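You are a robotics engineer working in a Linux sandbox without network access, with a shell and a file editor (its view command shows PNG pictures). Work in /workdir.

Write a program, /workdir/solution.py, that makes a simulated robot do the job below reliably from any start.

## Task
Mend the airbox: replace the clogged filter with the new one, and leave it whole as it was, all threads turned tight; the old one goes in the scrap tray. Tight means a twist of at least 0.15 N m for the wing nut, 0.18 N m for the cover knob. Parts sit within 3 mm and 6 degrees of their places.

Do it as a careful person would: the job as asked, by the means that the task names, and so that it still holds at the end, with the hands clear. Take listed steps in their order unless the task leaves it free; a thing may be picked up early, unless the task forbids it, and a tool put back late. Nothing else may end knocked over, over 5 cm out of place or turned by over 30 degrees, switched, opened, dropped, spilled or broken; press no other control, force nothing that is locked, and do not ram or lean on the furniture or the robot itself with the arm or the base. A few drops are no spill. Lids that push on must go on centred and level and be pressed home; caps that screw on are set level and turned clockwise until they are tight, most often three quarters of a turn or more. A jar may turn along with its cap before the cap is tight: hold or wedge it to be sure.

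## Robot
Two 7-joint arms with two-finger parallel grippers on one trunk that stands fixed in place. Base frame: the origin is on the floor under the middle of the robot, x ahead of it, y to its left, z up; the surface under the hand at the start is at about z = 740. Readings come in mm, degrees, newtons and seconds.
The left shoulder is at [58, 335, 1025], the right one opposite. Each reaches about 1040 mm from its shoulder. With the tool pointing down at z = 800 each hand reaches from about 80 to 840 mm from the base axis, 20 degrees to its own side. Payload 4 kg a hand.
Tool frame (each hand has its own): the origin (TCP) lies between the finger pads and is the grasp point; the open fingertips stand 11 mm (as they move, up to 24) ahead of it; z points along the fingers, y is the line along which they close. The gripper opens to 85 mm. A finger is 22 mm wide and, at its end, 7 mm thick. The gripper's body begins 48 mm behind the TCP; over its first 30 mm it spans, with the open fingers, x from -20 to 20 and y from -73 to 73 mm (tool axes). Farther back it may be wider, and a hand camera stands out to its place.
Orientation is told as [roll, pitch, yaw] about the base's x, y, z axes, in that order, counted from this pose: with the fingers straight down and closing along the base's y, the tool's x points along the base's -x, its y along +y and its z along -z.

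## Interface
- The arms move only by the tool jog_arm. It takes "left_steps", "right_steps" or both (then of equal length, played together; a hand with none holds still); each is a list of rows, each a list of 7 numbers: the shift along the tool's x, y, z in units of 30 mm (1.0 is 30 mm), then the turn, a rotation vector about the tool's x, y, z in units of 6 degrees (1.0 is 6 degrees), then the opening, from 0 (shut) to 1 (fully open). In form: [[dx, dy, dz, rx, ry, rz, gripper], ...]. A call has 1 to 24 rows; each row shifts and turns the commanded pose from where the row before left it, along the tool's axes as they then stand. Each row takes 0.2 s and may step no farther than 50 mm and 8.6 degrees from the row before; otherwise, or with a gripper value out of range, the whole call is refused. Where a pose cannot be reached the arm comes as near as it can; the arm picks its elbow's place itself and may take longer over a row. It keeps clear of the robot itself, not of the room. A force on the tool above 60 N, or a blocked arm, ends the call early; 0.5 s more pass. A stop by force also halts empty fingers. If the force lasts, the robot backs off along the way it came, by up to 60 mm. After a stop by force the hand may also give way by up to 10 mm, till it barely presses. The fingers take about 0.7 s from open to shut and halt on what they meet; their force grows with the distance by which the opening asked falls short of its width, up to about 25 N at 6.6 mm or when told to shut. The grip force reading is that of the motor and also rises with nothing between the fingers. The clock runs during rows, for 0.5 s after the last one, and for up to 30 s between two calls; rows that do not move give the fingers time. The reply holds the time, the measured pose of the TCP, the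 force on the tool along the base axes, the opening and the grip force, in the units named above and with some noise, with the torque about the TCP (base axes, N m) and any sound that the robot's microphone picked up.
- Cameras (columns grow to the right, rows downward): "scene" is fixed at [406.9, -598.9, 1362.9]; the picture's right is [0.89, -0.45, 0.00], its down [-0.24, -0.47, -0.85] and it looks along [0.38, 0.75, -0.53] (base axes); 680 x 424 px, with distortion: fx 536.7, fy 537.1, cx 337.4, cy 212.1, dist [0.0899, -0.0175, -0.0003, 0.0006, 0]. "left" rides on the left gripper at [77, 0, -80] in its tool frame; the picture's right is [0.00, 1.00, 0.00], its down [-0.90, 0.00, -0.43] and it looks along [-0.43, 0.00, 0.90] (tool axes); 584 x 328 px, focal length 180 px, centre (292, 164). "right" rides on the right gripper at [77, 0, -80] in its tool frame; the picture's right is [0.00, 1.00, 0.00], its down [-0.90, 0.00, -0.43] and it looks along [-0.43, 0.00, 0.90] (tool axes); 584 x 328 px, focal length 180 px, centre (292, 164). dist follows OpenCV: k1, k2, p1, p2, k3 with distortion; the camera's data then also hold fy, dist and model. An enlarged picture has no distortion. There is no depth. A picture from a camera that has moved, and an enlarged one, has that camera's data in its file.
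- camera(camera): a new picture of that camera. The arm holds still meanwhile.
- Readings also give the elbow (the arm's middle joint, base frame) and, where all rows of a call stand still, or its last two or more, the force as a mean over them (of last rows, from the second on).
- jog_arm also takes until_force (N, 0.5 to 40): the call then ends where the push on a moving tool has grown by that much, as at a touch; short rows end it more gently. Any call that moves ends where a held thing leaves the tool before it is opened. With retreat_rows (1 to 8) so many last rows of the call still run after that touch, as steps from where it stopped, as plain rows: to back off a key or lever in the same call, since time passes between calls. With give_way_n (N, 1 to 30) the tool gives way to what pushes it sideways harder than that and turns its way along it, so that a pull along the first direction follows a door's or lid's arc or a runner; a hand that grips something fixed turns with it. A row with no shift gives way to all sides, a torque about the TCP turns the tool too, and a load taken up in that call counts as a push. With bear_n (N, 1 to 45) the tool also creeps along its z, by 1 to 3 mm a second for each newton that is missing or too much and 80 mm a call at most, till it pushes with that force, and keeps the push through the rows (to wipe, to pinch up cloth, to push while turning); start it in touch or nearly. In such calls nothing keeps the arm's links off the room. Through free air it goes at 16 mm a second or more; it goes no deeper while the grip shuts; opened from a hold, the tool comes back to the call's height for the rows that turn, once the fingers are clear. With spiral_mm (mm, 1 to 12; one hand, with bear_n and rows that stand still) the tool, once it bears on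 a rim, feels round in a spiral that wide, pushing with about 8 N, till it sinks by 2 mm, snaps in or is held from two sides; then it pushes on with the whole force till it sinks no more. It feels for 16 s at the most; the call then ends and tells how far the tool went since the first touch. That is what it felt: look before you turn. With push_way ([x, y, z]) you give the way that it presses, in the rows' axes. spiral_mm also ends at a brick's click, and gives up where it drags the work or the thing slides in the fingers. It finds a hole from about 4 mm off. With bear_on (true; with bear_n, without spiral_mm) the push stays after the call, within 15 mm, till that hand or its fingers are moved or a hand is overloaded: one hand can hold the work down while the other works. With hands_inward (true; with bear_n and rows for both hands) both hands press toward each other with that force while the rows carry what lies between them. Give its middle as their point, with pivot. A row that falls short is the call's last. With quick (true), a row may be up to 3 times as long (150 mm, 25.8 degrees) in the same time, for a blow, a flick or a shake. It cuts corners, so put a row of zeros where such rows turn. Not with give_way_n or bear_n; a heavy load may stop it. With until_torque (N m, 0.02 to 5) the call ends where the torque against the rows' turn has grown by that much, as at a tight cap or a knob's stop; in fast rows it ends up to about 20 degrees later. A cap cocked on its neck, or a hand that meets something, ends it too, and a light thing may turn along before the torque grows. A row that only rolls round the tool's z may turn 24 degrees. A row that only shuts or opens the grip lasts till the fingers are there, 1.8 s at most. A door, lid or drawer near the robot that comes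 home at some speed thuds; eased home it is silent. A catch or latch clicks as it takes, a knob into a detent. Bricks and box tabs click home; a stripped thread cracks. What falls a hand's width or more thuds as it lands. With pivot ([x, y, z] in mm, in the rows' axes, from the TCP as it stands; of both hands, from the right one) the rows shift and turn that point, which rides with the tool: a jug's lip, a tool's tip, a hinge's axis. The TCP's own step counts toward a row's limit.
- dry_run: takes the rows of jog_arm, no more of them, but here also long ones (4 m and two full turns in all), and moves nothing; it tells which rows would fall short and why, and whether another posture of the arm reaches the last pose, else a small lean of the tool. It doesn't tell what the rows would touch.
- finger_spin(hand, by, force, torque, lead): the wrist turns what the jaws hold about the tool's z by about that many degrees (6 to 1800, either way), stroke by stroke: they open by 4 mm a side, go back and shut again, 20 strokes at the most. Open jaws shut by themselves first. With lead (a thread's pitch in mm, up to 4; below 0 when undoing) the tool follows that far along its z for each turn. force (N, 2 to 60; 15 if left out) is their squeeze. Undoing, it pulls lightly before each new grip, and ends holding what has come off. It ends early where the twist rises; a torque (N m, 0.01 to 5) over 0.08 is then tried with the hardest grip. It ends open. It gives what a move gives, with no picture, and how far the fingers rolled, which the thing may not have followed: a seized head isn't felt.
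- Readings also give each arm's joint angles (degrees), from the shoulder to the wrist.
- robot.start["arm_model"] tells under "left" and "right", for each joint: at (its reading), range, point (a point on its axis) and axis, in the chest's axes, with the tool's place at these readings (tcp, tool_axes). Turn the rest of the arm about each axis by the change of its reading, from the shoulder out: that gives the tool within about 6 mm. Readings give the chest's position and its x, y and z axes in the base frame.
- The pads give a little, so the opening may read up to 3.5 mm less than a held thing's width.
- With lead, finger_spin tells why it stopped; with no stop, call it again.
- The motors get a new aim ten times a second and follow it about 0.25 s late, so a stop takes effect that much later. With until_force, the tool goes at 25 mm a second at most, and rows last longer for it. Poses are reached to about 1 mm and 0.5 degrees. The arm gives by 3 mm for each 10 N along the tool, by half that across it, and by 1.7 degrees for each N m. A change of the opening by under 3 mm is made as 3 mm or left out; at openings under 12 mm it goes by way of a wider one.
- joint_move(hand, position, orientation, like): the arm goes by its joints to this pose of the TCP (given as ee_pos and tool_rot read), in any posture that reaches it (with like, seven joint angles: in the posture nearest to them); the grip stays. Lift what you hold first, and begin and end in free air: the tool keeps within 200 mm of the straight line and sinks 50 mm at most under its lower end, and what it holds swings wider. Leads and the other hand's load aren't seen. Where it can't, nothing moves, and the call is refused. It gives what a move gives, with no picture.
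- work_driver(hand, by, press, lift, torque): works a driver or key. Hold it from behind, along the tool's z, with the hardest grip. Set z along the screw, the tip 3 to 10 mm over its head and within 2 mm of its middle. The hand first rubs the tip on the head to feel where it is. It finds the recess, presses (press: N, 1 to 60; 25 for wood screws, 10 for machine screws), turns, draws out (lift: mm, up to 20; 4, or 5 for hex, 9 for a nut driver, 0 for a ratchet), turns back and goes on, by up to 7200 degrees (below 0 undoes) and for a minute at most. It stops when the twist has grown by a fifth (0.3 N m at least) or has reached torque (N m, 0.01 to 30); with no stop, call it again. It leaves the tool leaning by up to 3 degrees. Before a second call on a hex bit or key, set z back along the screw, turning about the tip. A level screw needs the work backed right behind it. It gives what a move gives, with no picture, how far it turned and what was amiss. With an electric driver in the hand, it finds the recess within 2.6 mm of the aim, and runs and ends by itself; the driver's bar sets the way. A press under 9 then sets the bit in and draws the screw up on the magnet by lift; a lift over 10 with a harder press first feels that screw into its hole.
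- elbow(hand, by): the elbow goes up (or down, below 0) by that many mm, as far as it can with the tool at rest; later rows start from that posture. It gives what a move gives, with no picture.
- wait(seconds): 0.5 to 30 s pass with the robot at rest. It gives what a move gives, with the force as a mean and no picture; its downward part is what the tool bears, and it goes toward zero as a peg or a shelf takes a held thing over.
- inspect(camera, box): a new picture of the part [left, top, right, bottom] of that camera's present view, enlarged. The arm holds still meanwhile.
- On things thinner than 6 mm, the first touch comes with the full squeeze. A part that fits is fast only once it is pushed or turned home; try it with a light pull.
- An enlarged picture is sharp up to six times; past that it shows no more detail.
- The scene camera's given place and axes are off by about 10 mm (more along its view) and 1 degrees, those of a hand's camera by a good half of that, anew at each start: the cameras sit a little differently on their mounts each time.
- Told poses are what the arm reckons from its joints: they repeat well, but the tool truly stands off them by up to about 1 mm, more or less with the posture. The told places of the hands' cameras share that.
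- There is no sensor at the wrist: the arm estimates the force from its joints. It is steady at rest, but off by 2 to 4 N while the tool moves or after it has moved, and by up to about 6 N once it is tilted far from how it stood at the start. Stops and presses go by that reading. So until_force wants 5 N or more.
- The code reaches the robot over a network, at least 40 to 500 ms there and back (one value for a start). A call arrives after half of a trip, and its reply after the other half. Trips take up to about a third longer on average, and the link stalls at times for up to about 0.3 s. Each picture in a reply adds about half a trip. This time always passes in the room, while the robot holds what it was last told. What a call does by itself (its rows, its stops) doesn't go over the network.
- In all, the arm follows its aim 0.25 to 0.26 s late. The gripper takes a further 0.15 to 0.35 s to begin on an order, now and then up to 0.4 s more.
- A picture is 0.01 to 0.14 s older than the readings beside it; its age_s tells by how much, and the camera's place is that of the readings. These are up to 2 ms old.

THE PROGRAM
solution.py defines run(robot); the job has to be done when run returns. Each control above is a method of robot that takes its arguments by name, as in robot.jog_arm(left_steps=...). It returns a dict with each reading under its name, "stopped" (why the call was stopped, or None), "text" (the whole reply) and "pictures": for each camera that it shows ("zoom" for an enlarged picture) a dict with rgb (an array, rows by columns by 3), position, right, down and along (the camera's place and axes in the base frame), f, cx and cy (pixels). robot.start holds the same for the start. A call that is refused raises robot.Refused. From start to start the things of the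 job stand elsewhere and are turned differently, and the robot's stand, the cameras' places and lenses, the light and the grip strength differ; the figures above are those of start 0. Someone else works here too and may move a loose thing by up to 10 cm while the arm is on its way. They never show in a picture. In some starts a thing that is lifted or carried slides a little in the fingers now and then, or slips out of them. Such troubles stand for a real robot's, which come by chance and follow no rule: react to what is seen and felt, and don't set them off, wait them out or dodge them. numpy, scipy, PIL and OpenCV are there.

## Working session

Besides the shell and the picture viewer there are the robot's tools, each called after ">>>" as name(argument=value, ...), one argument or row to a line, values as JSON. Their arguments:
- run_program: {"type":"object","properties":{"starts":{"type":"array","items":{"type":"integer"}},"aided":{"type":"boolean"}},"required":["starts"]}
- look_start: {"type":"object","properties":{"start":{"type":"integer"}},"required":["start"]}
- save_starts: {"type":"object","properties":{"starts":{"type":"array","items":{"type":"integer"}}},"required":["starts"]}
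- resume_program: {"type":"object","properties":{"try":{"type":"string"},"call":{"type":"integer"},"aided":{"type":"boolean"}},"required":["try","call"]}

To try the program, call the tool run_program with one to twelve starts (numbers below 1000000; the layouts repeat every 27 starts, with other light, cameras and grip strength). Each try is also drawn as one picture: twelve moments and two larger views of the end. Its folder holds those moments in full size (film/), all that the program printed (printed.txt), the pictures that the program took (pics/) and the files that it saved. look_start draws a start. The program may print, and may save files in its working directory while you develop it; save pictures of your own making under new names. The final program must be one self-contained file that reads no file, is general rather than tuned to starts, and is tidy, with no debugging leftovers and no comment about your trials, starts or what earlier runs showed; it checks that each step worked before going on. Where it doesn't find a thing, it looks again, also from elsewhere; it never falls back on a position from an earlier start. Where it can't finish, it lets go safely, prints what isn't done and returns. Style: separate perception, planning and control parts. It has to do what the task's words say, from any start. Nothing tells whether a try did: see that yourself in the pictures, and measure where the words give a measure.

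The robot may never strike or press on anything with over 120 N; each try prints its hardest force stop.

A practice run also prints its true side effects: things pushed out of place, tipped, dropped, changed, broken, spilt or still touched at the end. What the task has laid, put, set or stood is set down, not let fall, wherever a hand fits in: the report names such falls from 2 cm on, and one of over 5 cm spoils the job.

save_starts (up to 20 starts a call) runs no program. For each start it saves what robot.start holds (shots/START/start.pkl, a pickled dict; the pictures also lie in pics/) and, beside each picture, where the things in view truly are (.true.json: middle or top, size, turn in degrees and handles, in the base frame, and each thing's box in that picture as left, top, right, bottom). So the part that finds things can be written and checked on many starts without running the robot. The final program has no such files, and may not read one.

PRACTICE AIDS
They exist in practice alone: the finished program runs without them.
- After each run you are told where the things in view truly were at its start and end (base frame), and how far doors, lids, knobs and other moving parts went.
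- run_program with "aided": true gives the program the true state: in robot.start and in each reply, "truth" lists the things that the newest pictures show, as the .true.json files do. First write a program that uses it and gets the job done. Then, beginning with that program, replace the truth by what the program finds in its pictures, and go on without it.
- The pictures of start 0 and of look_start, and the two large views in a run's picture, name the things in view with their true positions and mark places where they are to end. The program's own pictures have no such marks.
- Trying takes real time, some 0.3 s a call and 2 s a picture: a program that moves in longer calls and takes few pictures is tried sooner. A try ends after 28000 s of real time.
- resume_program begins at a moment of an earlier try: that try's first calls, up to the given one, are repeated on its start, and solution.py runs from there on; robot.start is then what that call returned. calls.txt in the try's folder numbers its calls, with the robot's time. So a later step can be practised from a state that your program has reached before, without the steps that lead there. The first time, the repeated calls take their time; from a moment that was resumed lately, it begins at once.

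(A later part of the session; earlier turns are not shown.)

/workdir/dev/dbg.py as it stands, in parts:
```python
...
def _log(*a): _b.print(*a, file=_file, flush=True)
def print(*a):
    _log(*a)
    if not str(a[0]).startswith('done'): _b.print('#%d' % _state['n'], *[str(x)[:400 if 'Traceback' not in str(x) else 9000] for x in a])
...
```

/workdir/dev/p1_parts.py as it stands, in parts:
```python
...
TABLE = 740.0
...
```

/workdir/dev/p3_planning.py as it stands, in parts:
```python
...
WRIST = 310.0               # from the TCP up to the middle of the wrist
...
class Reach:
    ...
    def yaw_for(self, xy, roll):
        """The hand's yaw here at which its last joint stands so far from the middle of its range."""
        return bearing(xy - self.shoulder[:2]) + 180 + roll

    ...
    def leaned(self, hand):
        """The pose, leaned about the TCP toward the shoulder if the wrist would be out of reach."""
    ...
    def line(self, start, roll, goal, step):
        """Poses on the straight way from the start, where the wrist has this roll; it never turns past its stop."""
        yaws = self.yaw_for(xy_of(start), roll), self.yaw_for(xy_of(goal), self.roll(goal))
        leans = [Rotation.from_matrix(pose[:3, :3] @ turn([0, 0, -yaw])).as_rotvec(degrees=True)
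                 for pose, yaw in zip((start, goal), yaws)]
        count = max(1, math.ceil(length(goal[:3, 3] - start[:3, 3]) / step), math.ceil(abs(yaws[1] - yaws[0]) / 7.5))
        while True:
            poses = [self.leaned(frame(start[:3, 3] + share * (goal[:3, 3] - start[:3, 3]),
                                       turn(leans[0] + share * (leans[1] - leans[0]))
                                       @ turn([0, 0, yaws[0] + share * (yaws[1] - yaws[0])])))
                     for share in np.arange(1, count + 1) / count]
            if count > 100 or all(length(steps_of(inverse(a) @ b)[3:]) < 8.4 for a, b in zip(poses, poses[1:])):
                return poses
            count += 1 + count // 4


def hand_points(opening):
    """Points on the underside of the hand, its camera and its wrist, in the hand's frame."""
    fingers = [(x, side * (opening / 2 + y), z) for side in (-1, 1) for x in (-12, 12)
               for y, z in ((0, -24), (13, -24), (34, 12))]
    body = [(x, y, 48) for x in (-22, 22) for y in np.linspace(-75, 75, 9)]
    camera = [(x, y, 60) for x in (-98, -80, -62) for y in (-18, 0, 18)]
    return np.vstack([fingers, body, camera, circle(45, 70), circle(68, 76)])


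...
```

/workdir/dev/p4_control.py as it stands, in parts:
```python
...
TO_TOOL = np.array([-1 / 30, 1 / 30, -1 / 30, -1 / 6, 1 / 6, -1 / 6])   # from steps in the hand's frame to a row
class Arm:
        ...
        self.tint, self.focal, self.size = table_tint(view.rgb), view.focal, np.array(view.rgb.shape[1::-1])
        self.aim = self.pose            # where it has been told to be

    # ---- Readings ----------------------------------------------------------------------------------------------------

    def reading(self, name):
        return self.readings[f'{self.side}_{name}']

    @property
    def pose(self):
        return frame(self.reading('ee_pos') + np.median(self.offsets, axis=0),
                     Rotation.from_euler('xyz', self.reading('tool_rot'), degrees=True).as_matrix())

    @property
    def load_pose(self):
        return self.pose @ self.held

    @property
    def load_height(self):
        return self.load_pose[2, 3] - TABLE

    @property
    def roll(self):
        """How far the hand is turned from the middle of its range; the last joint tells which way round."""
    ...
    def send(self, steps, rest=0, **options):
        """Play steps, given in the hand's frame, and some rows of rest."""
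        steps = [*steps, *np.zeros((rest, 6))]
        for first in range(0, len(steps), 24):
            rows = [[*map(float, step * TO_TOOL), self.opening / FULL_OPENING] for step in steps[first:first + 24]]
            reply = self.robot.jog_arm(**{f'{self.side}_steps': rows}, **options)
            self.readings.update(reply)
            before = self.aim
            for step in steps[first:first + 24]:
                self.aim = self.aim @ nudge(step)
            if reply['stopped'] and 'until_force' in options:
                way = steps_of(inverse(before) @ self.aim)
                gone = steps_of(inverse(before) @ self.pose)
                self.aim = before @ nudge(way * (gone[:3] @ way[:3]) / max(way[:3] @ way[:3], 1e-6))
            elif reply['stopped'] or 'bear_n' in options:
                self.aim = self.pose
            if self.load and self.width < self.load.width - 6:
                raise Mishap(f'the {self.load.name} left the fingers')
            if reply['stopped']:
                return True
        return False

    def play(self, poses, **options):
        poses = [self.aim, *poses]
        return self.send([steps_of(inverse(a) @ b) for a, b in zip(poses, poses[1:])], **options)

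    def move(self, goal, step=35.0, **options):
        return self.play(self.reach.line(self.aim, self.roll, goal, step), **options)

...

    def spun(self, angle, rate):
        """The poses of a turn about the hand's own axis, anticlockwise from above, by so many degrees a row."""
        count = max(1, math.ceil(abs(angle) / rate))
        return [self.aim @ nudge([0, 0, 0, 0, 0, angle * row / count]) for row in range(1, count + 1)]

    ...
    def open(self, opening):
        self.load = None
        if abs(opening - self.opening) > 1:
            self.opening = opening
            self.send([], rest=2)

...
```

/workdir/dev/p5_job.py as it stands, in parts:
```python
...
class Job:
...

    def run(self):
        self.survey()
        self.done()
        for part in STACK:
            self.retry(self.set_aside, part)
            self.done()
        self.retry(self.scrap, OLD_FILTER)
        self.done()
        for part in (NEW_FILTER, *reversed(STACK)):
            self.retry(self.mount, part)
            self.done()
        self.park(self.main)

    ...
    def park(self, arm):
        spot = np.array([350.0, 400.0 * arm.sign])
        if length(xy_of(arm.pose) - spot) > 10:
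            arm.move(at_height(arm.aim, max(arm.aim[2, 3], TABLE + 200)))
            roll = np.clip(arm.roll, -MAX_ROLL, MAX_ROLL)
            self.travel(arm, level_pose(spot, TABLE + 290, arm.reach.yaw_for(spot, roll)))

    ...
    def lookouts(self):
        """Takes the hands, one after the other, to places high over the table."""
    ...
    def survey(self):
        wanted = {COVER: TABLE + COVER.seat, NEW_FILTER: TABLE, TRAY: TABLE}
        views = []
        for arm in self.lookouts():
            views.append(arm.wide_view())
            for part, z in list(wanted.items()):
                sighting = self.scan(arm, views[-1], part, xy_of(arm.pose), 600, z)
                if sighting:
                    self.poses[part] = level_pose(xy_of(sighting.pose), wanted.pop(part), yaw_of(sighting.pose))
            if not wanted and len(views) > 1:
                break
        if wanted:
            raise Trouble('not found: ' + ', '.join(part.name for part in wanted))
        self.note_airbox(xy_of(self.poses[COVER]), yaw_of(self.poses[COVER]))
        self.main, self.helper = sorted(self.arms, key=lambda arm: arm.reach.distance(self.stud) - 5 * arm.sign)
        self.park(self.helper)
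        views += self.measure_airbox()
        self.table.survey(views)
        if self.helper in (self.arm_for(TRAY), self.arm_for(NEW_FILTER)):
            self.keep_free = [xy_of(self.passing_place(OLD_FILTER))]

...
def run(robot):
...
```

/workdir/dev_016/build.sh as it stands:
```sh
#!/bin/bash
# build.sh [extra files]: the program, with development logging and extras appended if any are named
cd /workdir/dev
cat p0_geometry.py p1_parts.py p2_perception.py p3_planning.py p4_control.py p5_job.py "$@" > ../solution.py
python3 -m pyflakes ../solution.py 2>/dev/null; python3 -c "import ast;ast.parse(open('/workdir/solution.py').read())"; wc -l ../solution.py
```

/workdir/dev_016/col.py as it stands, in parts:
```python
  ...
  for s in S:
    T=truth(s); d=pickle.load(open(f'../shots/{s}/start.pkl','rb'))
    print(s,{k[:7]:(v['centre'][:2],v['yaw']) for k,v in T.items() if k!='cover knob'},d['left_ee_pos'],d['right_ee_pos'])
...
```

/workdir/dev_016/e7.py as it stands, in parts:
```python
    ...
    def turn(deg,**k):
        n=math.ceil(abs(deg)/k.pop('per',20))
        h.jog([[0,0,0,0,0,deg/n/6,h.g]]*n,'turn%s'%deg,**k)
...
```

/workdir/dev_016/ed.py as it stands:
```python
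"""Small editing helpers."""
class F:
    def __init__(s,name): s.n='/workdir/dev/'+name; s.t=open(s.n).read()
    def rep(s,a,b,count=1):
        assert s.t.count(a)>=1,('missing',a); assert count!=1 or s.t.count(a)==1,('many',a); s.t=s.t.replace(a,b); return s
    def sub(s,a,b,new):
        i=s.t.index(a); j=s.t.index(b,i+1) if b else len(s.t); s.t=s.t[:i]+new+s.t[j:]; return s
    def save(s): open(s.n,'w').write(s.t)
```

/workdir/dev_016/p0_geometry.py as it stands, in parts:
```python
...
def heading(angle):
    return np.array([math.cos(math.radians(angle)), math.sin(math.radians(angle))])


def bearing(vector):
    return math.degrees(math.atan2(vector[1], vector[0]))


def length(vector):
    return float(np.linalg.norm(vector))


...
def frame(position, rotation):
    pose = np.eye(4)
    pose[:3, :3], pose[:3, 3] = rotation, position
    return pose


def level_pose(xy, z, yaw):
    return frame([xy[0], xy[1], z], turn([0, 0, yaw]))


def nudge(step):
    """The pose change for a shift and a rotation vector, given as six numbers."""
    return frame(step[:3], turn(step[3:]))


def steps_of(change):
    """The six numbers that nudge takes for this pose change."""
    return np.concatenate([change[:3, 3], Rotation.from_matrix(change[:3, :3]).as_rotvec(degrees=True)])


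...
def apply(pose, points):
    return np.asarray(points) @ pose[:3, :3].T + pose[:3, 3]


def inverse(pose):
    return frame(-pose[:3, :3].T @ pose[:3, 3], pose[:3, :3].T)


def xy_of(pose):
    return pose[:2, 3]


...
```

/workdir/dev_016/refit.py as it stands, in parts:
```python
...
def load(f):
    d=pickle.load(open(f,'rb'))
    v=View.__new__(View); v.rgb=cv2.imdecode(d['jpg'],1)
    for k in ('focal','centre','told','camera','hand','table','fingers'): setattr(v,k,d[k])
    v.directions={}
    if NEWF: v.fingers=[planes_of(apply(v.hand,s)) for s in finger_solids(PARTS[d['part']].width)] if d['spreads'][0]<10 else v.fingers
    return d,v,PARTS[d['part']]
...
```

```bash
cd /workdir && grep -v "^   LOC" runs/018_start38/log.txt | sed -n '1,24p' | cut -c1-420; cat runs/018_start38/calls.txt | head -5;  grep -h "out of reach" runs/01[678]*/printed.txt runs/018*/log.txt | sed 's/.*\(out of reach\)/\1/' | cut -c1-200 | head -20
```

```text
#8 t5 r _exp>survey>park>move n1 d[-0.0, 0.0, -0.0] r0 g85  -> [368.2, -74.7, 1159.4] [0.1, 0.2, -0.2] F[-0.1, 0.2, 0.0] Mz0.00 w85.3 j7 140  
   ~ off [0.0, 0.0, -0.1] [-0.0, 0.0, -0.0] 
#9 t8 r _exp>survey>park>travel>move n9 d[129.5, -282.1, -129.4] r-62 g85  -> [350.1, -399.5, 1030.2] [-0.1, -0.1, -62.2] F[0.1, 0.4, 1.3] Mz-0.10 w85.3 j7 131  
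   ~ off [0.6, 0.5, 0.4] [-0.1, -0.1, 0.3] 
#10 t11 l _exp>survey>measure_airbox>hand_over>travel>move n9 d[101.9, -272.5, -130.3] r47 g85  -> [632.3, 105.1, 951.4] [-0.1, 0.1, 45.2] F[-0.9, -1.3, -0.1] Mz-0.05 w85.3 j7 84  ['left hand out of reach, approached as far as the arm can: row 9 (row 9: joint 1 at its end (1 is at the shoulder); short by 17.0 mm and 2.0 degrees)']
   ~ off [-9.6, 12.6, 6.5] [-0.1, 0.1, -2.3] 
#11 t12 l _exp>survey>measure_airbox n1 d[-0.0, 0.0, -0.0] r-0 g85  -> [632.3, 105.3, 951.8] [-0.2, 0.1, 45.2] F[-0.9, -1.1, -0.3] Mz-0.03 w85.3 j7 84  
   ~ off [-9.6, 12.8, 6.9] [-0.2, 0.1, -2.3] 
#14 t16 l _exp>survey>measure_airbox>hand_over>travel>move n10 d[16.8, -7.2, -15.0] r72 g85  -> [644.1, 121.0, 936.7] [0.0, 0.1, 117.2] F[0.1, -0.5, 0.7] Mz0.00 w85.3 j7 16  
   ~ off [-8.5, 12.2, 6.9] [0.0, 0.1, -2.0] 
#15 t16 l _exp>survey>measure_airbox n1 d[-0.0, 0.0, -0.0] r-0 g85  -> [643.9, 120.8, 936.5] [0.0, 0.1, 117.0] F[-0.1, -0.2, 0.6] Mz0.01 w85.3 j7 16  
   ~ off [-8.7, 12.0, 6.7] [0.0, 0.1, -2.2] 
#18 t20 l _exp>survey>measure_airbox>hand_over>travel>move n10 d[5.6, 7.5, 15.0] r74 g85  -> [634.1, 116.4, 951.9] [0.1, 0.2, -168.5] F[-0.5, 0.2, 0.7] Mz-0.13 w85.3 j7 -57  
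   ~ off [-9.5, 11.9, 7.1] [0.1, 0.2, -2.1] 
#19 t21 l _exp>survey>measure_airbox n1 d[-0.0, 0.0, -0.0] r-0 g85  -> [634.3, 116.9, 952.3] [0.1, 0.2, -168.6] F[-0.6, 0.9, 1.1] Mz-0.17 w85.3 j7 -57  
   ~ off [-9.3, 12.4, 7.5] [0.1, 0.2, -2.2] 
#22 t24 l _exp>survey>measure_airbox>hand_over>travel>move n10 d[5.5, 7.5, -20.0] r74 g85  -> [635.7, 106.9, 930.9] [0.3, 0.0, -94.4] F[-2.1, 0.1, 0.3] Mz0.01 w85.3 j7 -135  
   ~ off [-9.7, 12.1, 6.1] [0.3, -0.0, -2.2] 
#23 t25 l _exp>survey>measure_airbox n1 d[-0.0, 0.0, -0.0] r-0 g85  -> [635.8, 106.7, 931.9] [0.3, 0.0, -94.6] F[-1.7, 0.0, 0.4] Mz-0.10 w85.3 j7 -135  
   ~ off [-9.6, 11.9, 7.1] [0.3, -0.0, -2.4] 
   CAL [-5.9, -4.89, -5.26, -0.24, 0.4, -0.15] {'cover': [651.17, 101.46, 770.0, 0.0, 0.0, -89.49], 'cover knob': [651.17, 101.44, 868.0, 0.0, 0.0, -89.43]} 0.3
#26 t28 l _exp>take_off>open n2 d[-0.0, 0.0, -0.0] r-0 g52  -> [635.7, 106.7, 931.8] [0.3, 0.0, -94.6] F[-1.7, 0.0, 0.3] Mz-0.09 w52.4 j7 -135  
   ~ off [-9.7, 12.0, 6.9] [0.3, -0.0, -2.4] 
#27 t32 l _exp>take_off>find_on_stud>hand_over>travel>move n15 d[-6.9, -1.4, 4.0] r-109 g52  -> [641.4, 112.5, 935.8] [0.2, 0.2, 156.0] F[-0.5, 1.1, -0.5] Mz0.00 w52.4 j7 -27  
1 0.1 s camera
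2 0.4 s camera
3 0.6 s camera
4 2.0 s inspect
5 2.6 s inspect
out of reach, approached as far as the arm can: row 9 (row 9: joint 1 at its end (1 is at the shoulder); short by 17.0 mm and 2.0 degrees)']
out of reach, approached as far as the arm can: row 1 (row 1: joint 1 at its end (1 is at the shoulder); short by 8.0 mm and 0.0 degrees)']
```

```bash
cd /workdir && python3 - <<'EOF'
import pickle,glob,numpy as np
d=pickle.load(open('shots/38/start.pkl','rb'))
for side in ('left','right'):
    m=d['arm_model'][side]; print(type(m), m.keys() if isinstance(m,dict) else '')
    for k,v in m.items():
        if isinstance(v,list) and isinstance(v[0],dict):
            for j in v: print('  ',j)
        else: print('  ',k,v)
for s in sorted(int(x.split('/')[-1]) for x in glob.glob('shots/*')):
    d=pickle.load(open(f'shots/{s}/start.pkl','rb'))
    if s%3==2 or s==38: print(s,d['chest position'],d['left_ee_pos'],d['left_joint angles'][:4],d['left_elbow'],d['right_ee_pos'],d['right_joint angles'][:4])
EOF
```

```text
<class 'dict'> dict_keys(['at', 'range', 'point', 'axis', 'slides', 'tcp', 'tool_axes'])
   at [125.19, -38.54, 81.28, 91.57, 38.15, 94.11, 136.87]
   range [[-175.0, 175.0], [-126.0, 126.0], [-175.0, 175.0], [2.0, 145.0], [-175.0, 175.0], [-117.0, 117.0], [-175.0, 175.0]]
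   point [[60.0, 330.0, -128.4], [64.4, 326.9, 0.0], [145.1, 430.4, 164.6], [217.1, 534.0, 333.0], [365.4, 388.8, 352.1], [442.6, 316.6, 359.9], [442.7, 316.4, 192.4]]
   axis [[0.0, 0.0, -1.0], [0.8173, -0.5763, 0.0], [0.3591, 0.5092, 0.7822], [0.5694, 0.5445, -0.6159], [0.7294, -0.6802, 0.0729], [0.682, 0.7313, 0.0003], [0.0011, -0.0006, -1.0]]
   slides [False, False, False, False, False, False, False]
   tcp [442.8, 316.3, 50.4]
   tool_axes [[-1.0, -0.0023, -0.0011], [-0.0023, 1.0, -0.0006], [0.0011, -0.0006, -1.0]]
<class 'dict'> dict_keys(['at', 'range', 'point', 'axis', 'slides', 'tcp', 'tool_axes'])
   at [39.12, 12.06, -0.22, 71.99, -0.14, 96.02, 140.49]
   range [[-175.0, 175.0], [-126.0, 126.0], [-175.0, 175.0], [2.0, 145.0], [-175.0, 175.0], [-117.0, 117.0], [-175.0, 175.0]]
   point [[60.0, -330.0, -128.4], [63.4, -334.2, 0.0], [101.5, -311.4, 205.7], [131.6, -278.7, 411.5], [287.9, -142.4, 433.1], [369.3, -75.5, 444.1], [368.7, -75.1, 276.6]]
   axis [[0.0, 0.0, 1.0], [-0.631, 0.7758, 0.0], [-0.1621, -0.1318, -0.9779], [-0.6339, 0.7734, 0.0008], [-0.7693, -0.6304, -0.1037], [-0.6341, 0.7733, 0.0032], [0.003, -0.0018, 1.0]]
   slides [False, False, False, False, False, False, False]
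   tcp [368.2, -74.8, 134.6]
   tool_axes [[-1.0, 0.0028, 0.003], [0.0028, 1.0, 0.0017], [-0.003, 0.0018, -1.0]]
2 [0.2, 0.0, 1024.7] [425.0, 175.5, 1142.5] [-12.0, 16.6, -49.0, 75.0] [171.0, 361.0, 1429.0] [486.7, -242.3, 1066.3] [-27.9, 30.2, -66.0, 80.5]
5 [0.0, -0.0, 1024.7] [474.9, 265.3, 1076.8] [-30.9, 25.4, -61.7, 81.9] [205.9, 428.1, 1407.1] [358.2, -114.4, 1166.1] [32.2, 7.6, -4.2, 76.2]
8 [0.2, 0.1, 1024.7] [410.4, 207.1, 1128.0] [-2.8, 9.4, -26.7, 82.3] [125.0, 339.0, 1440.1] [448.1, -102.6, 1117.6] [15.9, 20.4, -22.3, 69.9]
11 [-0.1, -0.0, 1024.6] [456.8, 382.4, 1098.8] [14.7, 12.3, 28.9, 84.0] [151.0, 312.0, 1435.1] [374.8, -33.9, 1125.4] [42.9, 16.3, -0.2, 72.6]
14 [0.0, -0.0, 1025.0] [435.1, 148.5, 1138.5] [8.2, 15.8, -24.8, 72.5] [172.0, 320.0, 1430.0] [417.4, -192.2, 1125.5] [-19.5, 16.0, -55.0, 80.1]
29 [0.1, -0.0, 1024.8] [431.1, 159.2, 1131.7] [-2.8, 16.6, -38.8, 74.9] [175.9, 343.0, 1429.3] [420.2, -186.1, 1151.2] [-5.1, 13.0, -35.7, 74.9]
32 [0.1, -0.0, 1024.8] [409.5, 208.3, 1166.7] [-1.4, 9.4, -25.4, 75.0] [125.9, 337.9, 1439.9] [424.8, -177.0, 1140.3] [-4.4, 14.2, -36.5, 75.7]
35 [0.0, -0.1, 1024.8] [467.7, 276.5, 1090.5] [-10.9, 15.2, -24.6, 82.0] [165.0, 356.0, 1431.1] [362.2, -102.5, 1141.3] [33.4, 8.9, -4.2, 79.3]
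38 [-0.0, -0.1, 1024.7] [442.9, 316.1, 1075.1] [125.2, -38.5, 81.3, 91.6] [217.0, 533.8, 1358.0] [368.2, -74.7, 1159.4] [39.1, 12.1, -0.2, 72.0]
41 [-0.1, -0.0, 1024.8] [337.2, 166.6, 1170.2] [18.0, 1.7, -12.8, 82.1] [71.9, 332.0, 1444.9] [435.3, -148.3, 1122.5] [1.2, 17.2, -35.1, 75.2]
```

```bash
cd /workdir/dev && python3 - <<'EOF'
import pickle,glob,numpy as np
for s in sorted(int(x.split('/')[-1]) for x in glob.glob('../shots/*')):
    d=pickle.load(open(f'../shots/{s}/start.pkl','rb'))
    for side in ('left','right'):
        j=d[side+'_joint angles']
        if j[1]<5 or abs(j[0])>45 or abs(j[2])>70 or j[5]<60: print(s,side,j,d[side+'_ee_pos'])
import sys; sys.path.insert(0,'/workdir/dev')
from ed import F
f=F('p3_planning.py')
f.sub("        while True:\n            poses = [self.leaned(","def hand_points(","""        return [self.leaned(frame(start[:3, 3] + share * (goal[:3, 3] - start[:3, 3]),
                                  turn(leans[0] + share * (leans[1] - leans[0]))
                                  @ turn([0, 0, yaws[0] + share * (yaws[1] - yaws[0])])))
                for share in np.arange(1, count + 1) / count]


""")
f.rep("count = max(1, math.ceil(length(goal[:3, 3] - start[:3, 3]) / step), math.ceil(abs(yaws[1] - yaws[0]) / 7.5))",
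"count = max(1, math.ceil(length(goal[:3, 3] - start[:3, 3]) / step),\n                    math.ceil(math.hypot(yaws[1] - yaws[0], length(leans[1] - leans[0])) / 7.5))")
f.save()
f=F('p4_control.py')
f.rep('''        poses = [self.aim, *poses]
        return self.send([steps_of(inverse(a) @ b) for a, b in zip(poses, poses[1:])], **options)
''','''        """Go through these poses, a row for each; a turn that is too much for one row gets several."""
        steps = []
        for before, after in zip([self.aim, *poses], poses):
            step = steps_of(inverse(before) @ after)
            count = 1 if length(step[:5]) < 1e-6 else math.ceil(length(step[3:]) / 8.4) or 1
            between = [before @ nudge(step * row / count) for row in range(count + 1)]
            steps += [steps_of(inverse(a) @ b) for a, b in zip(between, between[1:])]
        return self.send(steps, **options)
''')
f.rep("            elif reply['stopped'] or 'bear_n' in options:","            elif reply['stopped'] or 'bear_n' in options or 'out of reach' in reply['text']:")
f.rep('''    def spun(self''','''    def unwind(self):
        """Bring the arm into its plain posture, elbow up, while the hand stays where it is, in free air."""
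        plain = [-bearing(xy_of(self.pose) - self.reach.shoulder[:2]) * self.sign, 25, 0, 80, 0, 80,
                 self.reading('joint angles')[6]]
        self.readings.update(self.robot.joint_move(hand=self.side, position=self.reading('ee_pos'),
                                                   orientation=self.reading('tool_rot'), like=plain))
        self.aim = self.pose

    def spun(self''')
f.save()
EOF
cat > exp_joint.py <<'EOF'


def _exp(job):
    for arm in job.arms:
        print('before', arm.reading('joint angles'), arm.reading('ee_pos'), arm.roll)
        try: arm.unwind()
        except Exception as e: print('refused', e)
        print('after', arm.reading('joint angles'), arm.reading('ee_pos'), arm.roll, arm.readings['t'])
    job.park(job.arms[1])
    arm = job.arms[0]
    for xy in ([500, 100], [620, -60]):
      xy = np.array(xy, float); out = bearing(xy - arm.reach.shoulder[:2])
      arm.move(level_pose(xy, TABLE + 300, arm.reach.yaw_for(xy, 0)))
      for az in (180, 120, 90, 45):
        res = []
        for roll in (-120, -60, 0, 60, 120):
            g = level_pose(xy, TABLE + 60, arm.reach.yaw_for(xy, roll)); d = heading(out + az)
            g = frame(g[:3, 3], turn([-d[1] * 58, d[0] * 58, 0]) @ g[:3, :3])
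            row = [*map(float, steps_of(inverse(arm.aim) @ g) * TO_TOOL), 1.0]
            rep = arm.robot.dry_run(left_steps=[row])
            res.append(rep['text'][:330] if len(res) == 0 or az == 45 and roll == 0 else rep['text'][:90])
        _log(xy, az, round(length(apply(g, [0, 0, WRIST]) - arm.reach.shoulder)), res, list(rep))
Job.run = _exp
EOF
./build.sh dbg.py exp_joint.py
```

```text
6 right [52.4, 27.4, 0.2, 66.0, -0.1, 86.6, 127.8] [369.1, 72.2, 1070.2]
7 right [-36.0, 29.3, -72.4, 82.6, 27.8, 87.9, 145.1] [470.7, -270.6, 1077.4]
12 right [-40.3, 33.8, -84.3, 80.8, 33.8, 94.5, 140.3] [464.0, -281.6, 1096.1]
13 left [-36.6, 20.5, -76.4, 87.1, 19.7, 87.9, 140.3] [404.8, 216.7, 1102.8]
33 right [45.9, 21.5, -0.9, 80.3, 0.3, 78.2, 133.1] [376.2, 5.9, 1042.6]
36 right [-54.3, 31.4, -93.1, 81.7, 31.8, 98.7, 146.1] [429.0, -332.9, 1128.5]
38 left [125.2, -38.5, 81.3, 91.6, 38.2, 94.1, 136.9] [442.9, 316.1, 1075.1]
39 right [10.3, 3.9, -23.4, 80.6, 1.6, 95.9, 146.5] [343.3, -153.3, 1167.2]
40 right [-32.6, 30.5, -72.2, 79.4, 28.9, 90.1, 143.1] [480.0, -257.2, 1085.8]
41 left [18.0, 1.7, -12.8, 82.1, 0.4, 96.3, 149.3] [337.2, 166.6, 1170.2]
42 right [-38.7, 27.0, -87.1, 88.1, 27.0, 90.2, 132.2] [404.9, -218.0, 1097.8]
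60 right [51.2, 25.3, 1.6, 74.3, -0.7, 80.4, 130.4] [373.0, 47.4, 1043.1]
87 right [52.2, 27.7, 0.2, 53.6, -0.1, 98.8, 127.9] [369.5, 70.1, 1136.0]
114 right [47.0, 21.8, 0.3, 79.9, -0.2, 78.3, 133.3] [375.5, 10.2, 1042.3]
1503 ../solution.py
```

>>> run_program(
  starts=[38],
)

```text
start 38: the program ran to its end; ended at 27 s after 48 calls; force stops 0; side effects: none; picture: runs/019_start38/film.png
truly, at the start (base frame, mm): new filter middle [499.0, 40.0, 765.0], turned -176.0 degrees; airbox cover middle [650.0, 100.0, 819.0], turned -90.0 degrees; cover knob middle [650.0, 100.0, 878.0], turned -90.0 degrees; scrap tray top [644.0, 351.0, 744.0], turned -95.0 degrees; scrap tray middle [644.0, 351.0, 755.0], turned -95.0 degrees
truly, at the end (base frame, mm): new filter middle [499.0, 40.0, 765.0], turned -176.0 degrees; airbox cover middle [650.0, 100.0, 819.0], turned -90.0 degrees; cover knob middle [650.0, 100.0, 878.0], turned -90.0 degrees; scrap tray top [644.0, 351.0, 744.0], turned -95.0 degrees
#2 before [125.2, -38.5, 81.3, 91.6, 38.2, 94.1, 136.9] [442.9, 316.1, 1075.1] -177.19700809703585
#3 after [-18.4, 11.6, -25.1, 89.3, 4.9, 80.1, 172.8] [443.1, 316.1, 1075.3] -177.19840960887498 7.6
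#3 before [39.1, 12.1, -0.2, 72.0, -0.1, 96.0, 140.5] [368.2, -74.7, 1159.4] 139.82917484342522
#4 after [30.4, 12.6, -12.1, 71.6, 2.5, 96.1, 137.9] [368.3, -74.8, 1159.3] 139.8490856170116 9.0
#48 real seconds 18
```

```bash
cd /workdir && grep -v "^#\|^   ~" runs/019_start38/log.txt | sed -n '5,20p' | cut -c1-900
```

```text
[500. 100.] 180 245 ['every row is in reach', 'every row is in reach', 'every row is in reach', 'every row is in reach', 'every row is in reach'] ['stopped', 'text', 'every row is in reach', 'pictures']
[500. 100.] 120 438 ['every row is in reach', 'every row is in reach', 'every row is in reach', 'every row is in reach', 'every row is in reach'] ['stopped', 'text', 'every row is in reach', 'pictures']
[500. 100.] 90 569 ['every row is in reach', 'every row is in reach', 'every row is in reach', 'every row is in reach', 'every row is in reach'] ['stopped', 'text', 'every row is in reach', 'pictures']
[500. 100.] 45 714 ['every row is in reach', 'every row is in reach', 'every row is in reach', 'every row is in reach', 'left hand would fall short: row 1 (row 1: joint 6 at its end (1 is at the shoulder); short'] ['stopped', 'text', 'left hand would fall short', 'pictures']
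[620. -60.] 180 428 ['every row is in reach', 'every row is in reach', 'every row is in reach', 'every row is in reach', 'every row is in reach'] ['stopped', 'text', 'every row is in reach', 'pictures']
[620. -60.] 120 603 ['every row is in reach', 'every row is in reach', 'every row is in reach', 'every row is in reach', 'every row is in reach'] ['stopped', 'text', 'every row is in reach', 'pictures']
[620. -60.] 90 738 ['every row is in reach', 'every row is in reach', 'every row is in reach', 'every row is in reach', 'left hand would fall short: row 1 (row 1: joint 4 at its end (1 is at the shoulder); short'] ['stopped', 'text', 'left hand would fall short', 'pictures']
[620. -60.] 45 894 ['left hand would fall short: row 1 (row 1: joint 4 at its end (1 is at the shoulder); short by 119.0 mm and 63.0 degrees; no clear posture reaches the last pose from here)', 'left hand would fall short: row 1 (row 1: joint 4 at its end (1 is at the shoulder); short', 'left hand would fall short: row 1 (row 1: joint 4 at its end (1 is at the shoulder); short by 206.0 mm and 55.0 degrees; no clear posture reaches the last pose from here)', 'left hand would fall short: row 1 (row 1: joint 4 at its end (1 is at the shoulder); short', 'left hand would fall short: row 1 (row 1: joint 4 at its end (1 is at the shoulder); short'] ['stopped', 'text', 'left hand would fall short', 'pictures']
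real seconds 18
```

```bash
cd /workdir/dev && python3 - <<'EOF'
import sys; sys.path.insert(0,'/workdir/dev')
from ed import F
f=F('p5_job.py')
f.rep('''    def run(self):
        self.survey()''','''    def run(self):
        self.survey()''')
f.rep('''        views = []
        for arm in self.lookouts():''','''        views = []
        for arm in self.arms:
            if arm.wound_up:
                arm.unwind()
        for arm in self.lookouts():''')
f.rep("spot = np.array([350.0, 400.0 * arm.sign])","spot = np.array([420.0, 470.0 * arm.sign])")
f.save()
f=F('p4_control.py')
f.rep('''    @property
    def width(self):''','''    @property
    def wound_up(self):
        """Whether the shoulder is turned so far round that it may come to a stop."""
        joints = self.reading('joint angles')
        return max(abs(joints[0]), abs(joints[2]), abs(joints[4])) > 105

    @property
    def width(self):''')
f.save()
EOF
./build.sh dbg.py exp_drop.py
```

```text
1530 ../solution.py
```

>>> run_program(
  starts=[1,2,13,14,15,16,27,32,33,38],
  aided=true,
)

```text
start 1: the program ran to its end; ended at 654 s after 342 calls; force stops 0; side effects: ac plate on the floor; ac knob on the floor; ac clogged was dropped, not set down; picture: runs/020_start1/film.png
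truly, at the start (base frame, mm): new filter middle [616.0, -230.0, 765.0], turned -17.0 degrees; airbox cover middle [650.0, 0.0, 819.0], turned -90.0 degrees; cover knob middle [650.0, 0.0, 878.0], turned -90.0 degrees; scrap tray top [635.0, 250.0, 744.0], turned -54.0 degrees; scrap tray middle [635.0, 250.0, 755.0], turned -54.0 degrees
truly, at the end (base frame, mm): new filter middle [616.0, -230.0, 765.0], turned -17.0 degrees; airbox cover middle [881.0, -169.0, 779.0], turned -117.0 degrees; wing nut middle [874.0, -87.0, 747.0], turned 122.0 degrees; cover knob middle [567.0, -94.0, 16.0], turned 16.0 degrees; clogged filter middle [591.0, -105.0, 769.0], turned -89.0 degrees; scrap tray top [635.0, 250.0, 744.0], turned -54.0 degrees; scrap tray middle [635.0, 250.0, 755.0], turned -54.0 degrees; leaflet middle [955.0, 108.0, 873.0], turned -79.0 degrees
#111 drop cover knob ([567.0, -94.0, 16.0], 16.0, 90)
#143 drop cover ([877.0, -166.0, 779.0], -110.0, 90)
#242 drop wing nut ([874.0, -87.0, 747.0], 122.0, 130)
#278 drop sealing plate ([-928.0, 872.0, 21.0], 153.0, 90)
#310 drop clogged filter ([536.0, 0.0, 765.0], -115.0, 0)
#342 drop clogged filter ([591.0, -105.0, 769.0], -89.0, 5)
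#342 real seconds 549

start 2: the program ran to its end; ended at 562 s after 366 calls; force stops 0; side effects: ac plate on the floor; ac wing on the floor; ac clogged was dropped, not set down; picture: runs/020_start2/film.png
truly, at the start (base frame, mm): new filter middle [496.0, -143.0, 765.0], turned -13.0 degrees; airbox cover middle [600.0, 0.0, 819.0], turned -90.0 degrees; cover knob middle [600.0, 0.0, 878.0], turned -90.0 degrees; scrap tray top [623.0, 206.0, 744.0], turned -119.0 degrees; scrap tray middle [623.0, 206.0, 755.0], turned -119.0 degrees
truly, at the end (base frame, mm): new filter middle [521.0, -50.0, 769.0], turned 22.0 degrees; airbox cover middle [643.0, 221.0, 795.0], turned -48.0 degrees; wing nut middle [381.0, -309.0, 8.0], turned -22.0 degrees; cover knob middle [560.0, 181.0, 760.0], turned 150.0 degrees; clogged filter middle [512.0, 14.0, 768.0], turned 56.0 degrees; scrap tray middle [623.0, 206.0, 755.0], turned -119.0 degrees
#102 drop cover knob ([558.0, 175.0, 763.0], 158.0, 125)
#134 drop cover ([643.0, 221.0, 795.0], -48.0, 145)
#233 drop wing nut ([381.0, -309.0, 8.0], -22.0, 90)
#265 drop sealing plate ([479.0, -1310.0, 21.0], 97.0, 90)
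#299 drop clogged filter ([498.0, 10.0, 765.0], 28.0, 0)
#333 drop clogged filter ([514.0, 12.0, 768.0], 58.0, 5)
#366 drop new filter ([521.0, -50.0, 769.0], 22.0, 5)
#366 real seconds 502

start 13: the program ran to its end; ended at 647 s after 406 calls; force stops 0; side effects: ac clogged was dropped, not set down; ac cover was dropped, not set down; picture: runs/020_start13/film.png
truly, at the start (base frame, mm): new filter middle [611.0, -232.0, 765.0], turned 120.0 degrees; airbox cover middle [600.0, 0.0, 819.0], turned -90.0 degrees; cover knob middle [600.0, 0.0, 878.0], turned -90.0 degrees; scrap tray top [489.0, 236.0, 744.0], turned -82.0 degrees; scrap tray middle [489.0, 236.0, 755.0], turned -82.0 degrees
truly, at the end (base frame, mm): 
#101 drop cover knob ([717.0, 104.0, 757.0], -5.0, 90)
#134 drop cover ([448.0, -312.0, 791.0], 41.0, 145)
#232 drop wing nut ([361.0, 20.0, 749.0], 62.0, 0)
#264 drop wing nut ([510.0, -21.0, 748.0], 134.0, 90)
#300 drop sealing plate ([582.0, -48.0, 904.0], -171.0, 9)
#336 drop clogged filter ([500.0, 6.0, 765.0], -55.0, 0)
#372 drop clogged filter ([488.0, 50.0, 765.0], 30.0, 0)
#406 drop clogged filter ([533.0, 107.0, 767.0], -12.0, 90)
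#406 real seconds 566

start 14: the program ran to its end; ended at 528 s after 341 calls; force stops 0; side effects: ac clogged was dropped, not set down; picture: runs/020_start14/film.png
truly, at the start (base frame, mm): new filter middle [446.0, -125.0, 765.0], turned 144.0 degrees; airbox cover middle [600.0, -50.0, 819.0], turned -90.0 degrees; cover knob middle [600.0, -50.0, 878.0], turned -90.0 degrees; scrap tray top [565.0, 195.0, 744.0], turned -83.0 degrees; scrap tray middle [565.0, 195.0, 755.0], turned -83.0 degrees
truly, at the end (base frame, mm): new filter middle [515.0, 23.0, 771.0], turned -160.0 degrees; sealing plate middle [551.0, 61.0, 745.0], turned 170.0 degrees; airbox cover middle [664.0, -192.0, 779.0], turned 119.0 degrees; wing nut middle [467.0, -14.0, 747.0], turned 141.0 degrees; cover knob middle [701.0, -251.0, 756.0], turned 17.0 degrees; clogged filter middle [618.0, 73.0, 779.0], turned -71.0 degrees; scrap tray top [565.0, 195.0, 744.0], turned -83.0 degrees; scrap tray middle [565.0, 195.0, 755.0], turned -83.0 degrees; leaflet middle [852.0, -94.0, 873.0], turned -103.0 degrees
#102 drop cover knob ([700.0, -247.0, 759.0], 16.0, 107)
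#134 drop cover ([664.0, -192.0, 779.0], 119.0, 90)
#225 drop wing nut ([467.0, -14.0, 747.0], 141.0, 130)
#258 drop sealing plate ([577.0, -6.0, 904.0], -77.0, 18)
#301 drop clogged filter ([618.0, 73.0, 779.0], -71.0, 22)
#341 drop new filter ([515.0, 23.0, 771.0], -160.0, 8)
#341 real seconds 475

start 15: the program ran to its end; ended at 594 s after 311 calls; force stops 0; side effects: ac cover on the floor; ac knob on the floor; ac clogged was dropped, not set down; picture: runs/020_start15/film.png
truly, at the start (base frame, mm): new filter middle [725.0, -233.0, 765.0], turned -72.0 degrees; airbox cover middle [650.0, 0.0, 819.0], turned -90.0 degrees; cover knob middle [650.0, 0.0, 878.0], turned -90.0 degrees; scrap tray top [761.0, 182.0, 744.0], turned -88.0 degrees
truly, at the end (base frame, mm): new filter middle [725.0, -233.0, 765.0], turned -72.0 degrees; sealing plate middle [580.0, -17.0, 748.0], turned -8.0 degrees; airbox cover middle [209.0, -233.0, 49.0], turned -57.0 degrees; wing nut middle [549.0, 92.0, 747.0], turned -15.0 degrees; cover knob middle [780.0, -1246.0, 17.0], turned 42.0 degrees; clogged filter middle [632.0, -120.0, 768.0], turned -80.0 degrees; scrap tray top [761.0, 182.0, 744.0], turned -88.0 degrees; scrap tray middle [761.0, 182.0, 755.0], turned -88.0 degrees; leaflet middle [960.0, -35.0, 873.0], turned -94.0 degrees
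#116 drop cover knob ([780.0, -1246.0, 17.0], 42.0, 90)
#148 drop cover ([209.0, -233.0, 49.0], -57.0, 180)
#246 drop wing nut ([549.0, 92.0, 747.0], -15.0, 130)
#278 drop sealing plate ([580.0, -17.0, 748.0], -8.0, 10)
#290 mishap the clogged filter left the fingers
#311 drop clogged filter ([632.0, -120.0, 768.0], -80.0, 4)
#311 real seconds 509

start 16: the program ran to its end; ended at 319 s after 194 calls; force stops 0; side effects: none; picture: runs/020_start16/film.png
truly, at the start (base frame, mm): new filter middle [579.0, -177.0, 765.0], turned 50.0 degrees; airbox cover middle [650.0, 0.0, 819.0], turned -90.0 degrees; cover knob middle [650.0, 0.0, 878.0], turned -90.0 degrees; scrap tray top [711.0, 240.0, 744.0], turned -78.0 degrees
truly, at the end (base frame, mm): new filter middle [579.0, -179.0, 765.0], turned 50.0 degrees; airbox cover middle [651.0, 0.0, 819.0], turned -91.0 degrees; cover knob middle [909.0, -479.0, 750.0], turned 104.0 degrees; scrap tray middle [711.0, 240.0, 755.0], turned -78.0 degrees; leaflet middle [965.0, -122.0, 873.0], turned -80.0 degrees
#115 drop cover knob ([573.0, -112.0, 750.0], 5.0, 0)
#149 drop cover knob ([909.0, -479.0, 750.0], 104.0, 0)
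#158 mishap the cover left the fingers
#179 drop cover ([651.0, 0.0, 819.0], -91.0, 0)
#192 stopping: the wing nut is not to be seen on the stud
#194 not done: find the airbox, the new filter and the tray; take off the cover knob; take off the cover; take off the wing nut; take off the sealing plate; put the clogged filter in the tray; fit the new filter; fit the sealing plate; fit the wing nut; fit the cover; fit the cover knob
#194 real seconds 279

start 27: the program ran to its end; ended at 829 s after 447 calls; force stops 0; side effects: ac cover on the floor; ac knob is still touched; picture: runs/020_start27/film.png
truly, at the start (base frame, mm): new filter middle [681.0, -111.0, 765.0], turned -61.0 degrees; airbox cover middle [600.0, 50.0, 819.0], turned -90.0 degrees; cover knob middle [600.0, 50.0, 878.0], turned -90.0 degrees; scrap tray top [710.0, 248.0, 744.0], turned -75.0 degrees; scrap tray middle [710.0, 248.0, 755.0], turned -75.0 degrees
truly, at the end (base frame, mm): new filter middle [681.0, -111.0, 765.0], turned -61.0 degrees; airbox cover middle [-218.0, 538.0, 39.0], turned 120.0 degrees; wing nut middle [641.0, 105.0, 755.0], turned 132.0 degrees; cover knob middle [101.0, -28.0, 150.0], turned 43.0 degrees; clogged filter middle [600.0, 50.0, 795.0], turned -91.0 degrees; scrap tray top [710.0, 248.0, 744.0], turned -76.0 degrees; scrap tray middle [710.0, 248.0, 755.0], turned -76.0 degrees; leaflet middle [936.0, 4.0, 873.0], turned -95.0 degrees
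#103 drop cover knob ([456.0, 36.0, 750.0], -9.0, 0)
#139 drop cover knob ([524.0, -20.0, 750.0], -71.0, 0)
#172 drop cover knob ([101.0, -28.0, 150.0], 43.0, 0)
#206 drop cover ([-218.0, 538.0, 39.0], 120.0, 90)
#302 drop wing nut ([641.0, 105.0, 755.0], 132.0, 0)
#334 drop sealing plate ([467.0, 137.0, 745.0], 60.0, 0)
#369 drop sealing plate ([915.0, 673.0, 745.0], 20.0, 0)
#385 mishap the fingers missed the sealing plate
#412 drop sealing plate ([932.0, 680.0, 745.0], 13.0, 0)
#426 mishap the clogged filter left the fingers
#447 drop clogged filter ([600.0, 50.0, 795.0], -91.0, 0)
#447 real seconds 803

start 32: the program ran to its end; ended at 541 s after 334 calls; force stops 0; side effects: ac clogged was dropped, not set down; picture: runs/020_start32/film.png
truly, at the start (base frame, mm): new filter middle [472.0, -18.0, 765.0], turned 122.0 degrees; airbox cover middle [600.0, 0.0, 819.0], turned -90.0 degrees; cover knob middle [600.0, 0.0, 878.0], turned -90.0 degrees; scrap tray top [471.0, 183.0, 744.0], turned -83.0 degrees; scrap tray middle [471.0, 183.0, 755.0], turned -83.0 degrees
truly, at the end (base frame, mm): new filter middle [508.0, -53.0, 768.0], turned 148.0 degrees; sealing plate middle [521.0, 10.0, 745.0], turned 80.0 degrees; airbox cover middle [641.0, 389.0, 789.0], turned -82.0 degrees; wing nut middle [691.0, 94.0, 748.0], turned 130.0 degrees; cover knob middle [476.0, -103.0, 756.0], turned 73.0 degrees; clogged filter middle [577.0, -110.0, 768.0], turned 21.0 degrees; scrap tray top [471.0, 183.0, 744.0], turned -83.0 degrees; scrap tray middle [471.0, 183.0, 755.0], turned -83.0 degrees; leaflet middle [845.0, 113.0, 873.0], turned -86.0 degrees
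#103 drop cover knob ([476.0, -103.0, 756.0], 73.0, 90)
#136 drop cover ([641.0, 389.0, 789.0], -82.0, 180)
#234 drop wing nut ([691.0, 94.0, 748.0], 130.0, 90)
#267 drop sealing plate ([503.0, 9.0, 761.0], 97.0, 90)
#301 drop clogged filter ([576.0, -109.0, 768.0], 20.0, 5)
#334 drop new filter ([508.0, -53.0, 768.0], 148.0, 90)
#334 real seconds 501

start 33: the program ran to its end; ended at 861 s after 475 calls; force stops 0; side effects: ac knob on the floor; ac clogged was dropped, not set down; picture: runs/020_start33/film.png
truly, at the start (base frame, mm): new filter middle [802.0, 268.0, 765.0], turned 24.0 degrees; airbox cover middle [566.0, 424.0, 819.0], turned -45.0 degrees; cover knob middle [566.0, 424.0, 878.0], turned -45.0 degrees; scrap tray top [478.0, 659.0, 744.0], turned -55.0 degrees; scrap tray middle [478.0, 659.0, 755.0], turned -55.0 degrees
truly, at the end (base frame, mm): 
#102 drop cover knob ([735.0, 402.0, 750.0], 138.0, 0)
#135 drop cover knob ([496.0, 320.0, 750.0], -163.0, 0)
#169 drop cover knob ([475.0, -416.0, 17.0], -74.0, 90)
#203 drop cover ([745.0, -82.0, 779.0], 5.0, 90)
#303 drop wing nut ([466.0, 409.0, 747.0], -121.0, 130)
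#336 drop sealing plate ([545.0, 386.0, 908.0], -5.0, 30)
#378 drop clogged filter ([491.0, 332.0, 767.0], 5.0, 90)
#391 mishap the new filter left the fingers
#412 drop new filter ([779.0, 284.0, 765.0], 6.0, 0)
#422 mishap the new filter left the fingers
#443 drop new filter ([688.0, 334.0, 765.0], -12.0, 0)
#475 drop new filter ([657.0, 322.0, 765.0], -81.0, 0)
#475 real seconds 677

start 38: the program ran to its end; ended at 245 s after 133 calls; force stops 0; side effects: none; picture: runs/020_start38/film.png
truly, at the start (base frame, mm): new filter middle [499.0, 40.0, 765.0], turned -176.0 degrees; airbox cover middle [650.0, 100.0, 819.0], turned -90.0 degrees; cover knob middle [650.0, 100.0, 878.0], turned -90.0 degrees; scrap tray top [644.0, 351.0, 744.0], turned -95.0 degrees; scrap tray middle [644.0, 351.0, 755.0], turned -95.0 degrees
truly, at the end (base frame, mm): new filter middle [499.0, 40.0, 765.0], turned -176.0 degrees; airbox cover middle [650.0, 100.0, 819.0], turned -90.0 degrees; cover knob middle [174.0, 95.0, 56.0], turned -61.0 degrees; scrap tray top [644.0, 351.0, 744.0], turned -95.0 degrees
#104 drop cover knob ([174.0, 95.0, 56.0], -61.0, 0)
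#107 the cover knob is not where it was; looking around
#131 stopping: the cover knob is lost
#133 not done: find the airbox, the new filter and the tray; take off the cover knob; take off the cover; take off the wing nut; take off the sealing plate; put the clogged filter in the tray; fit the new filter; fit the sealing plate; fit the wing nut; fit the cover; fit the cover knob
#133 real seconds 251
```

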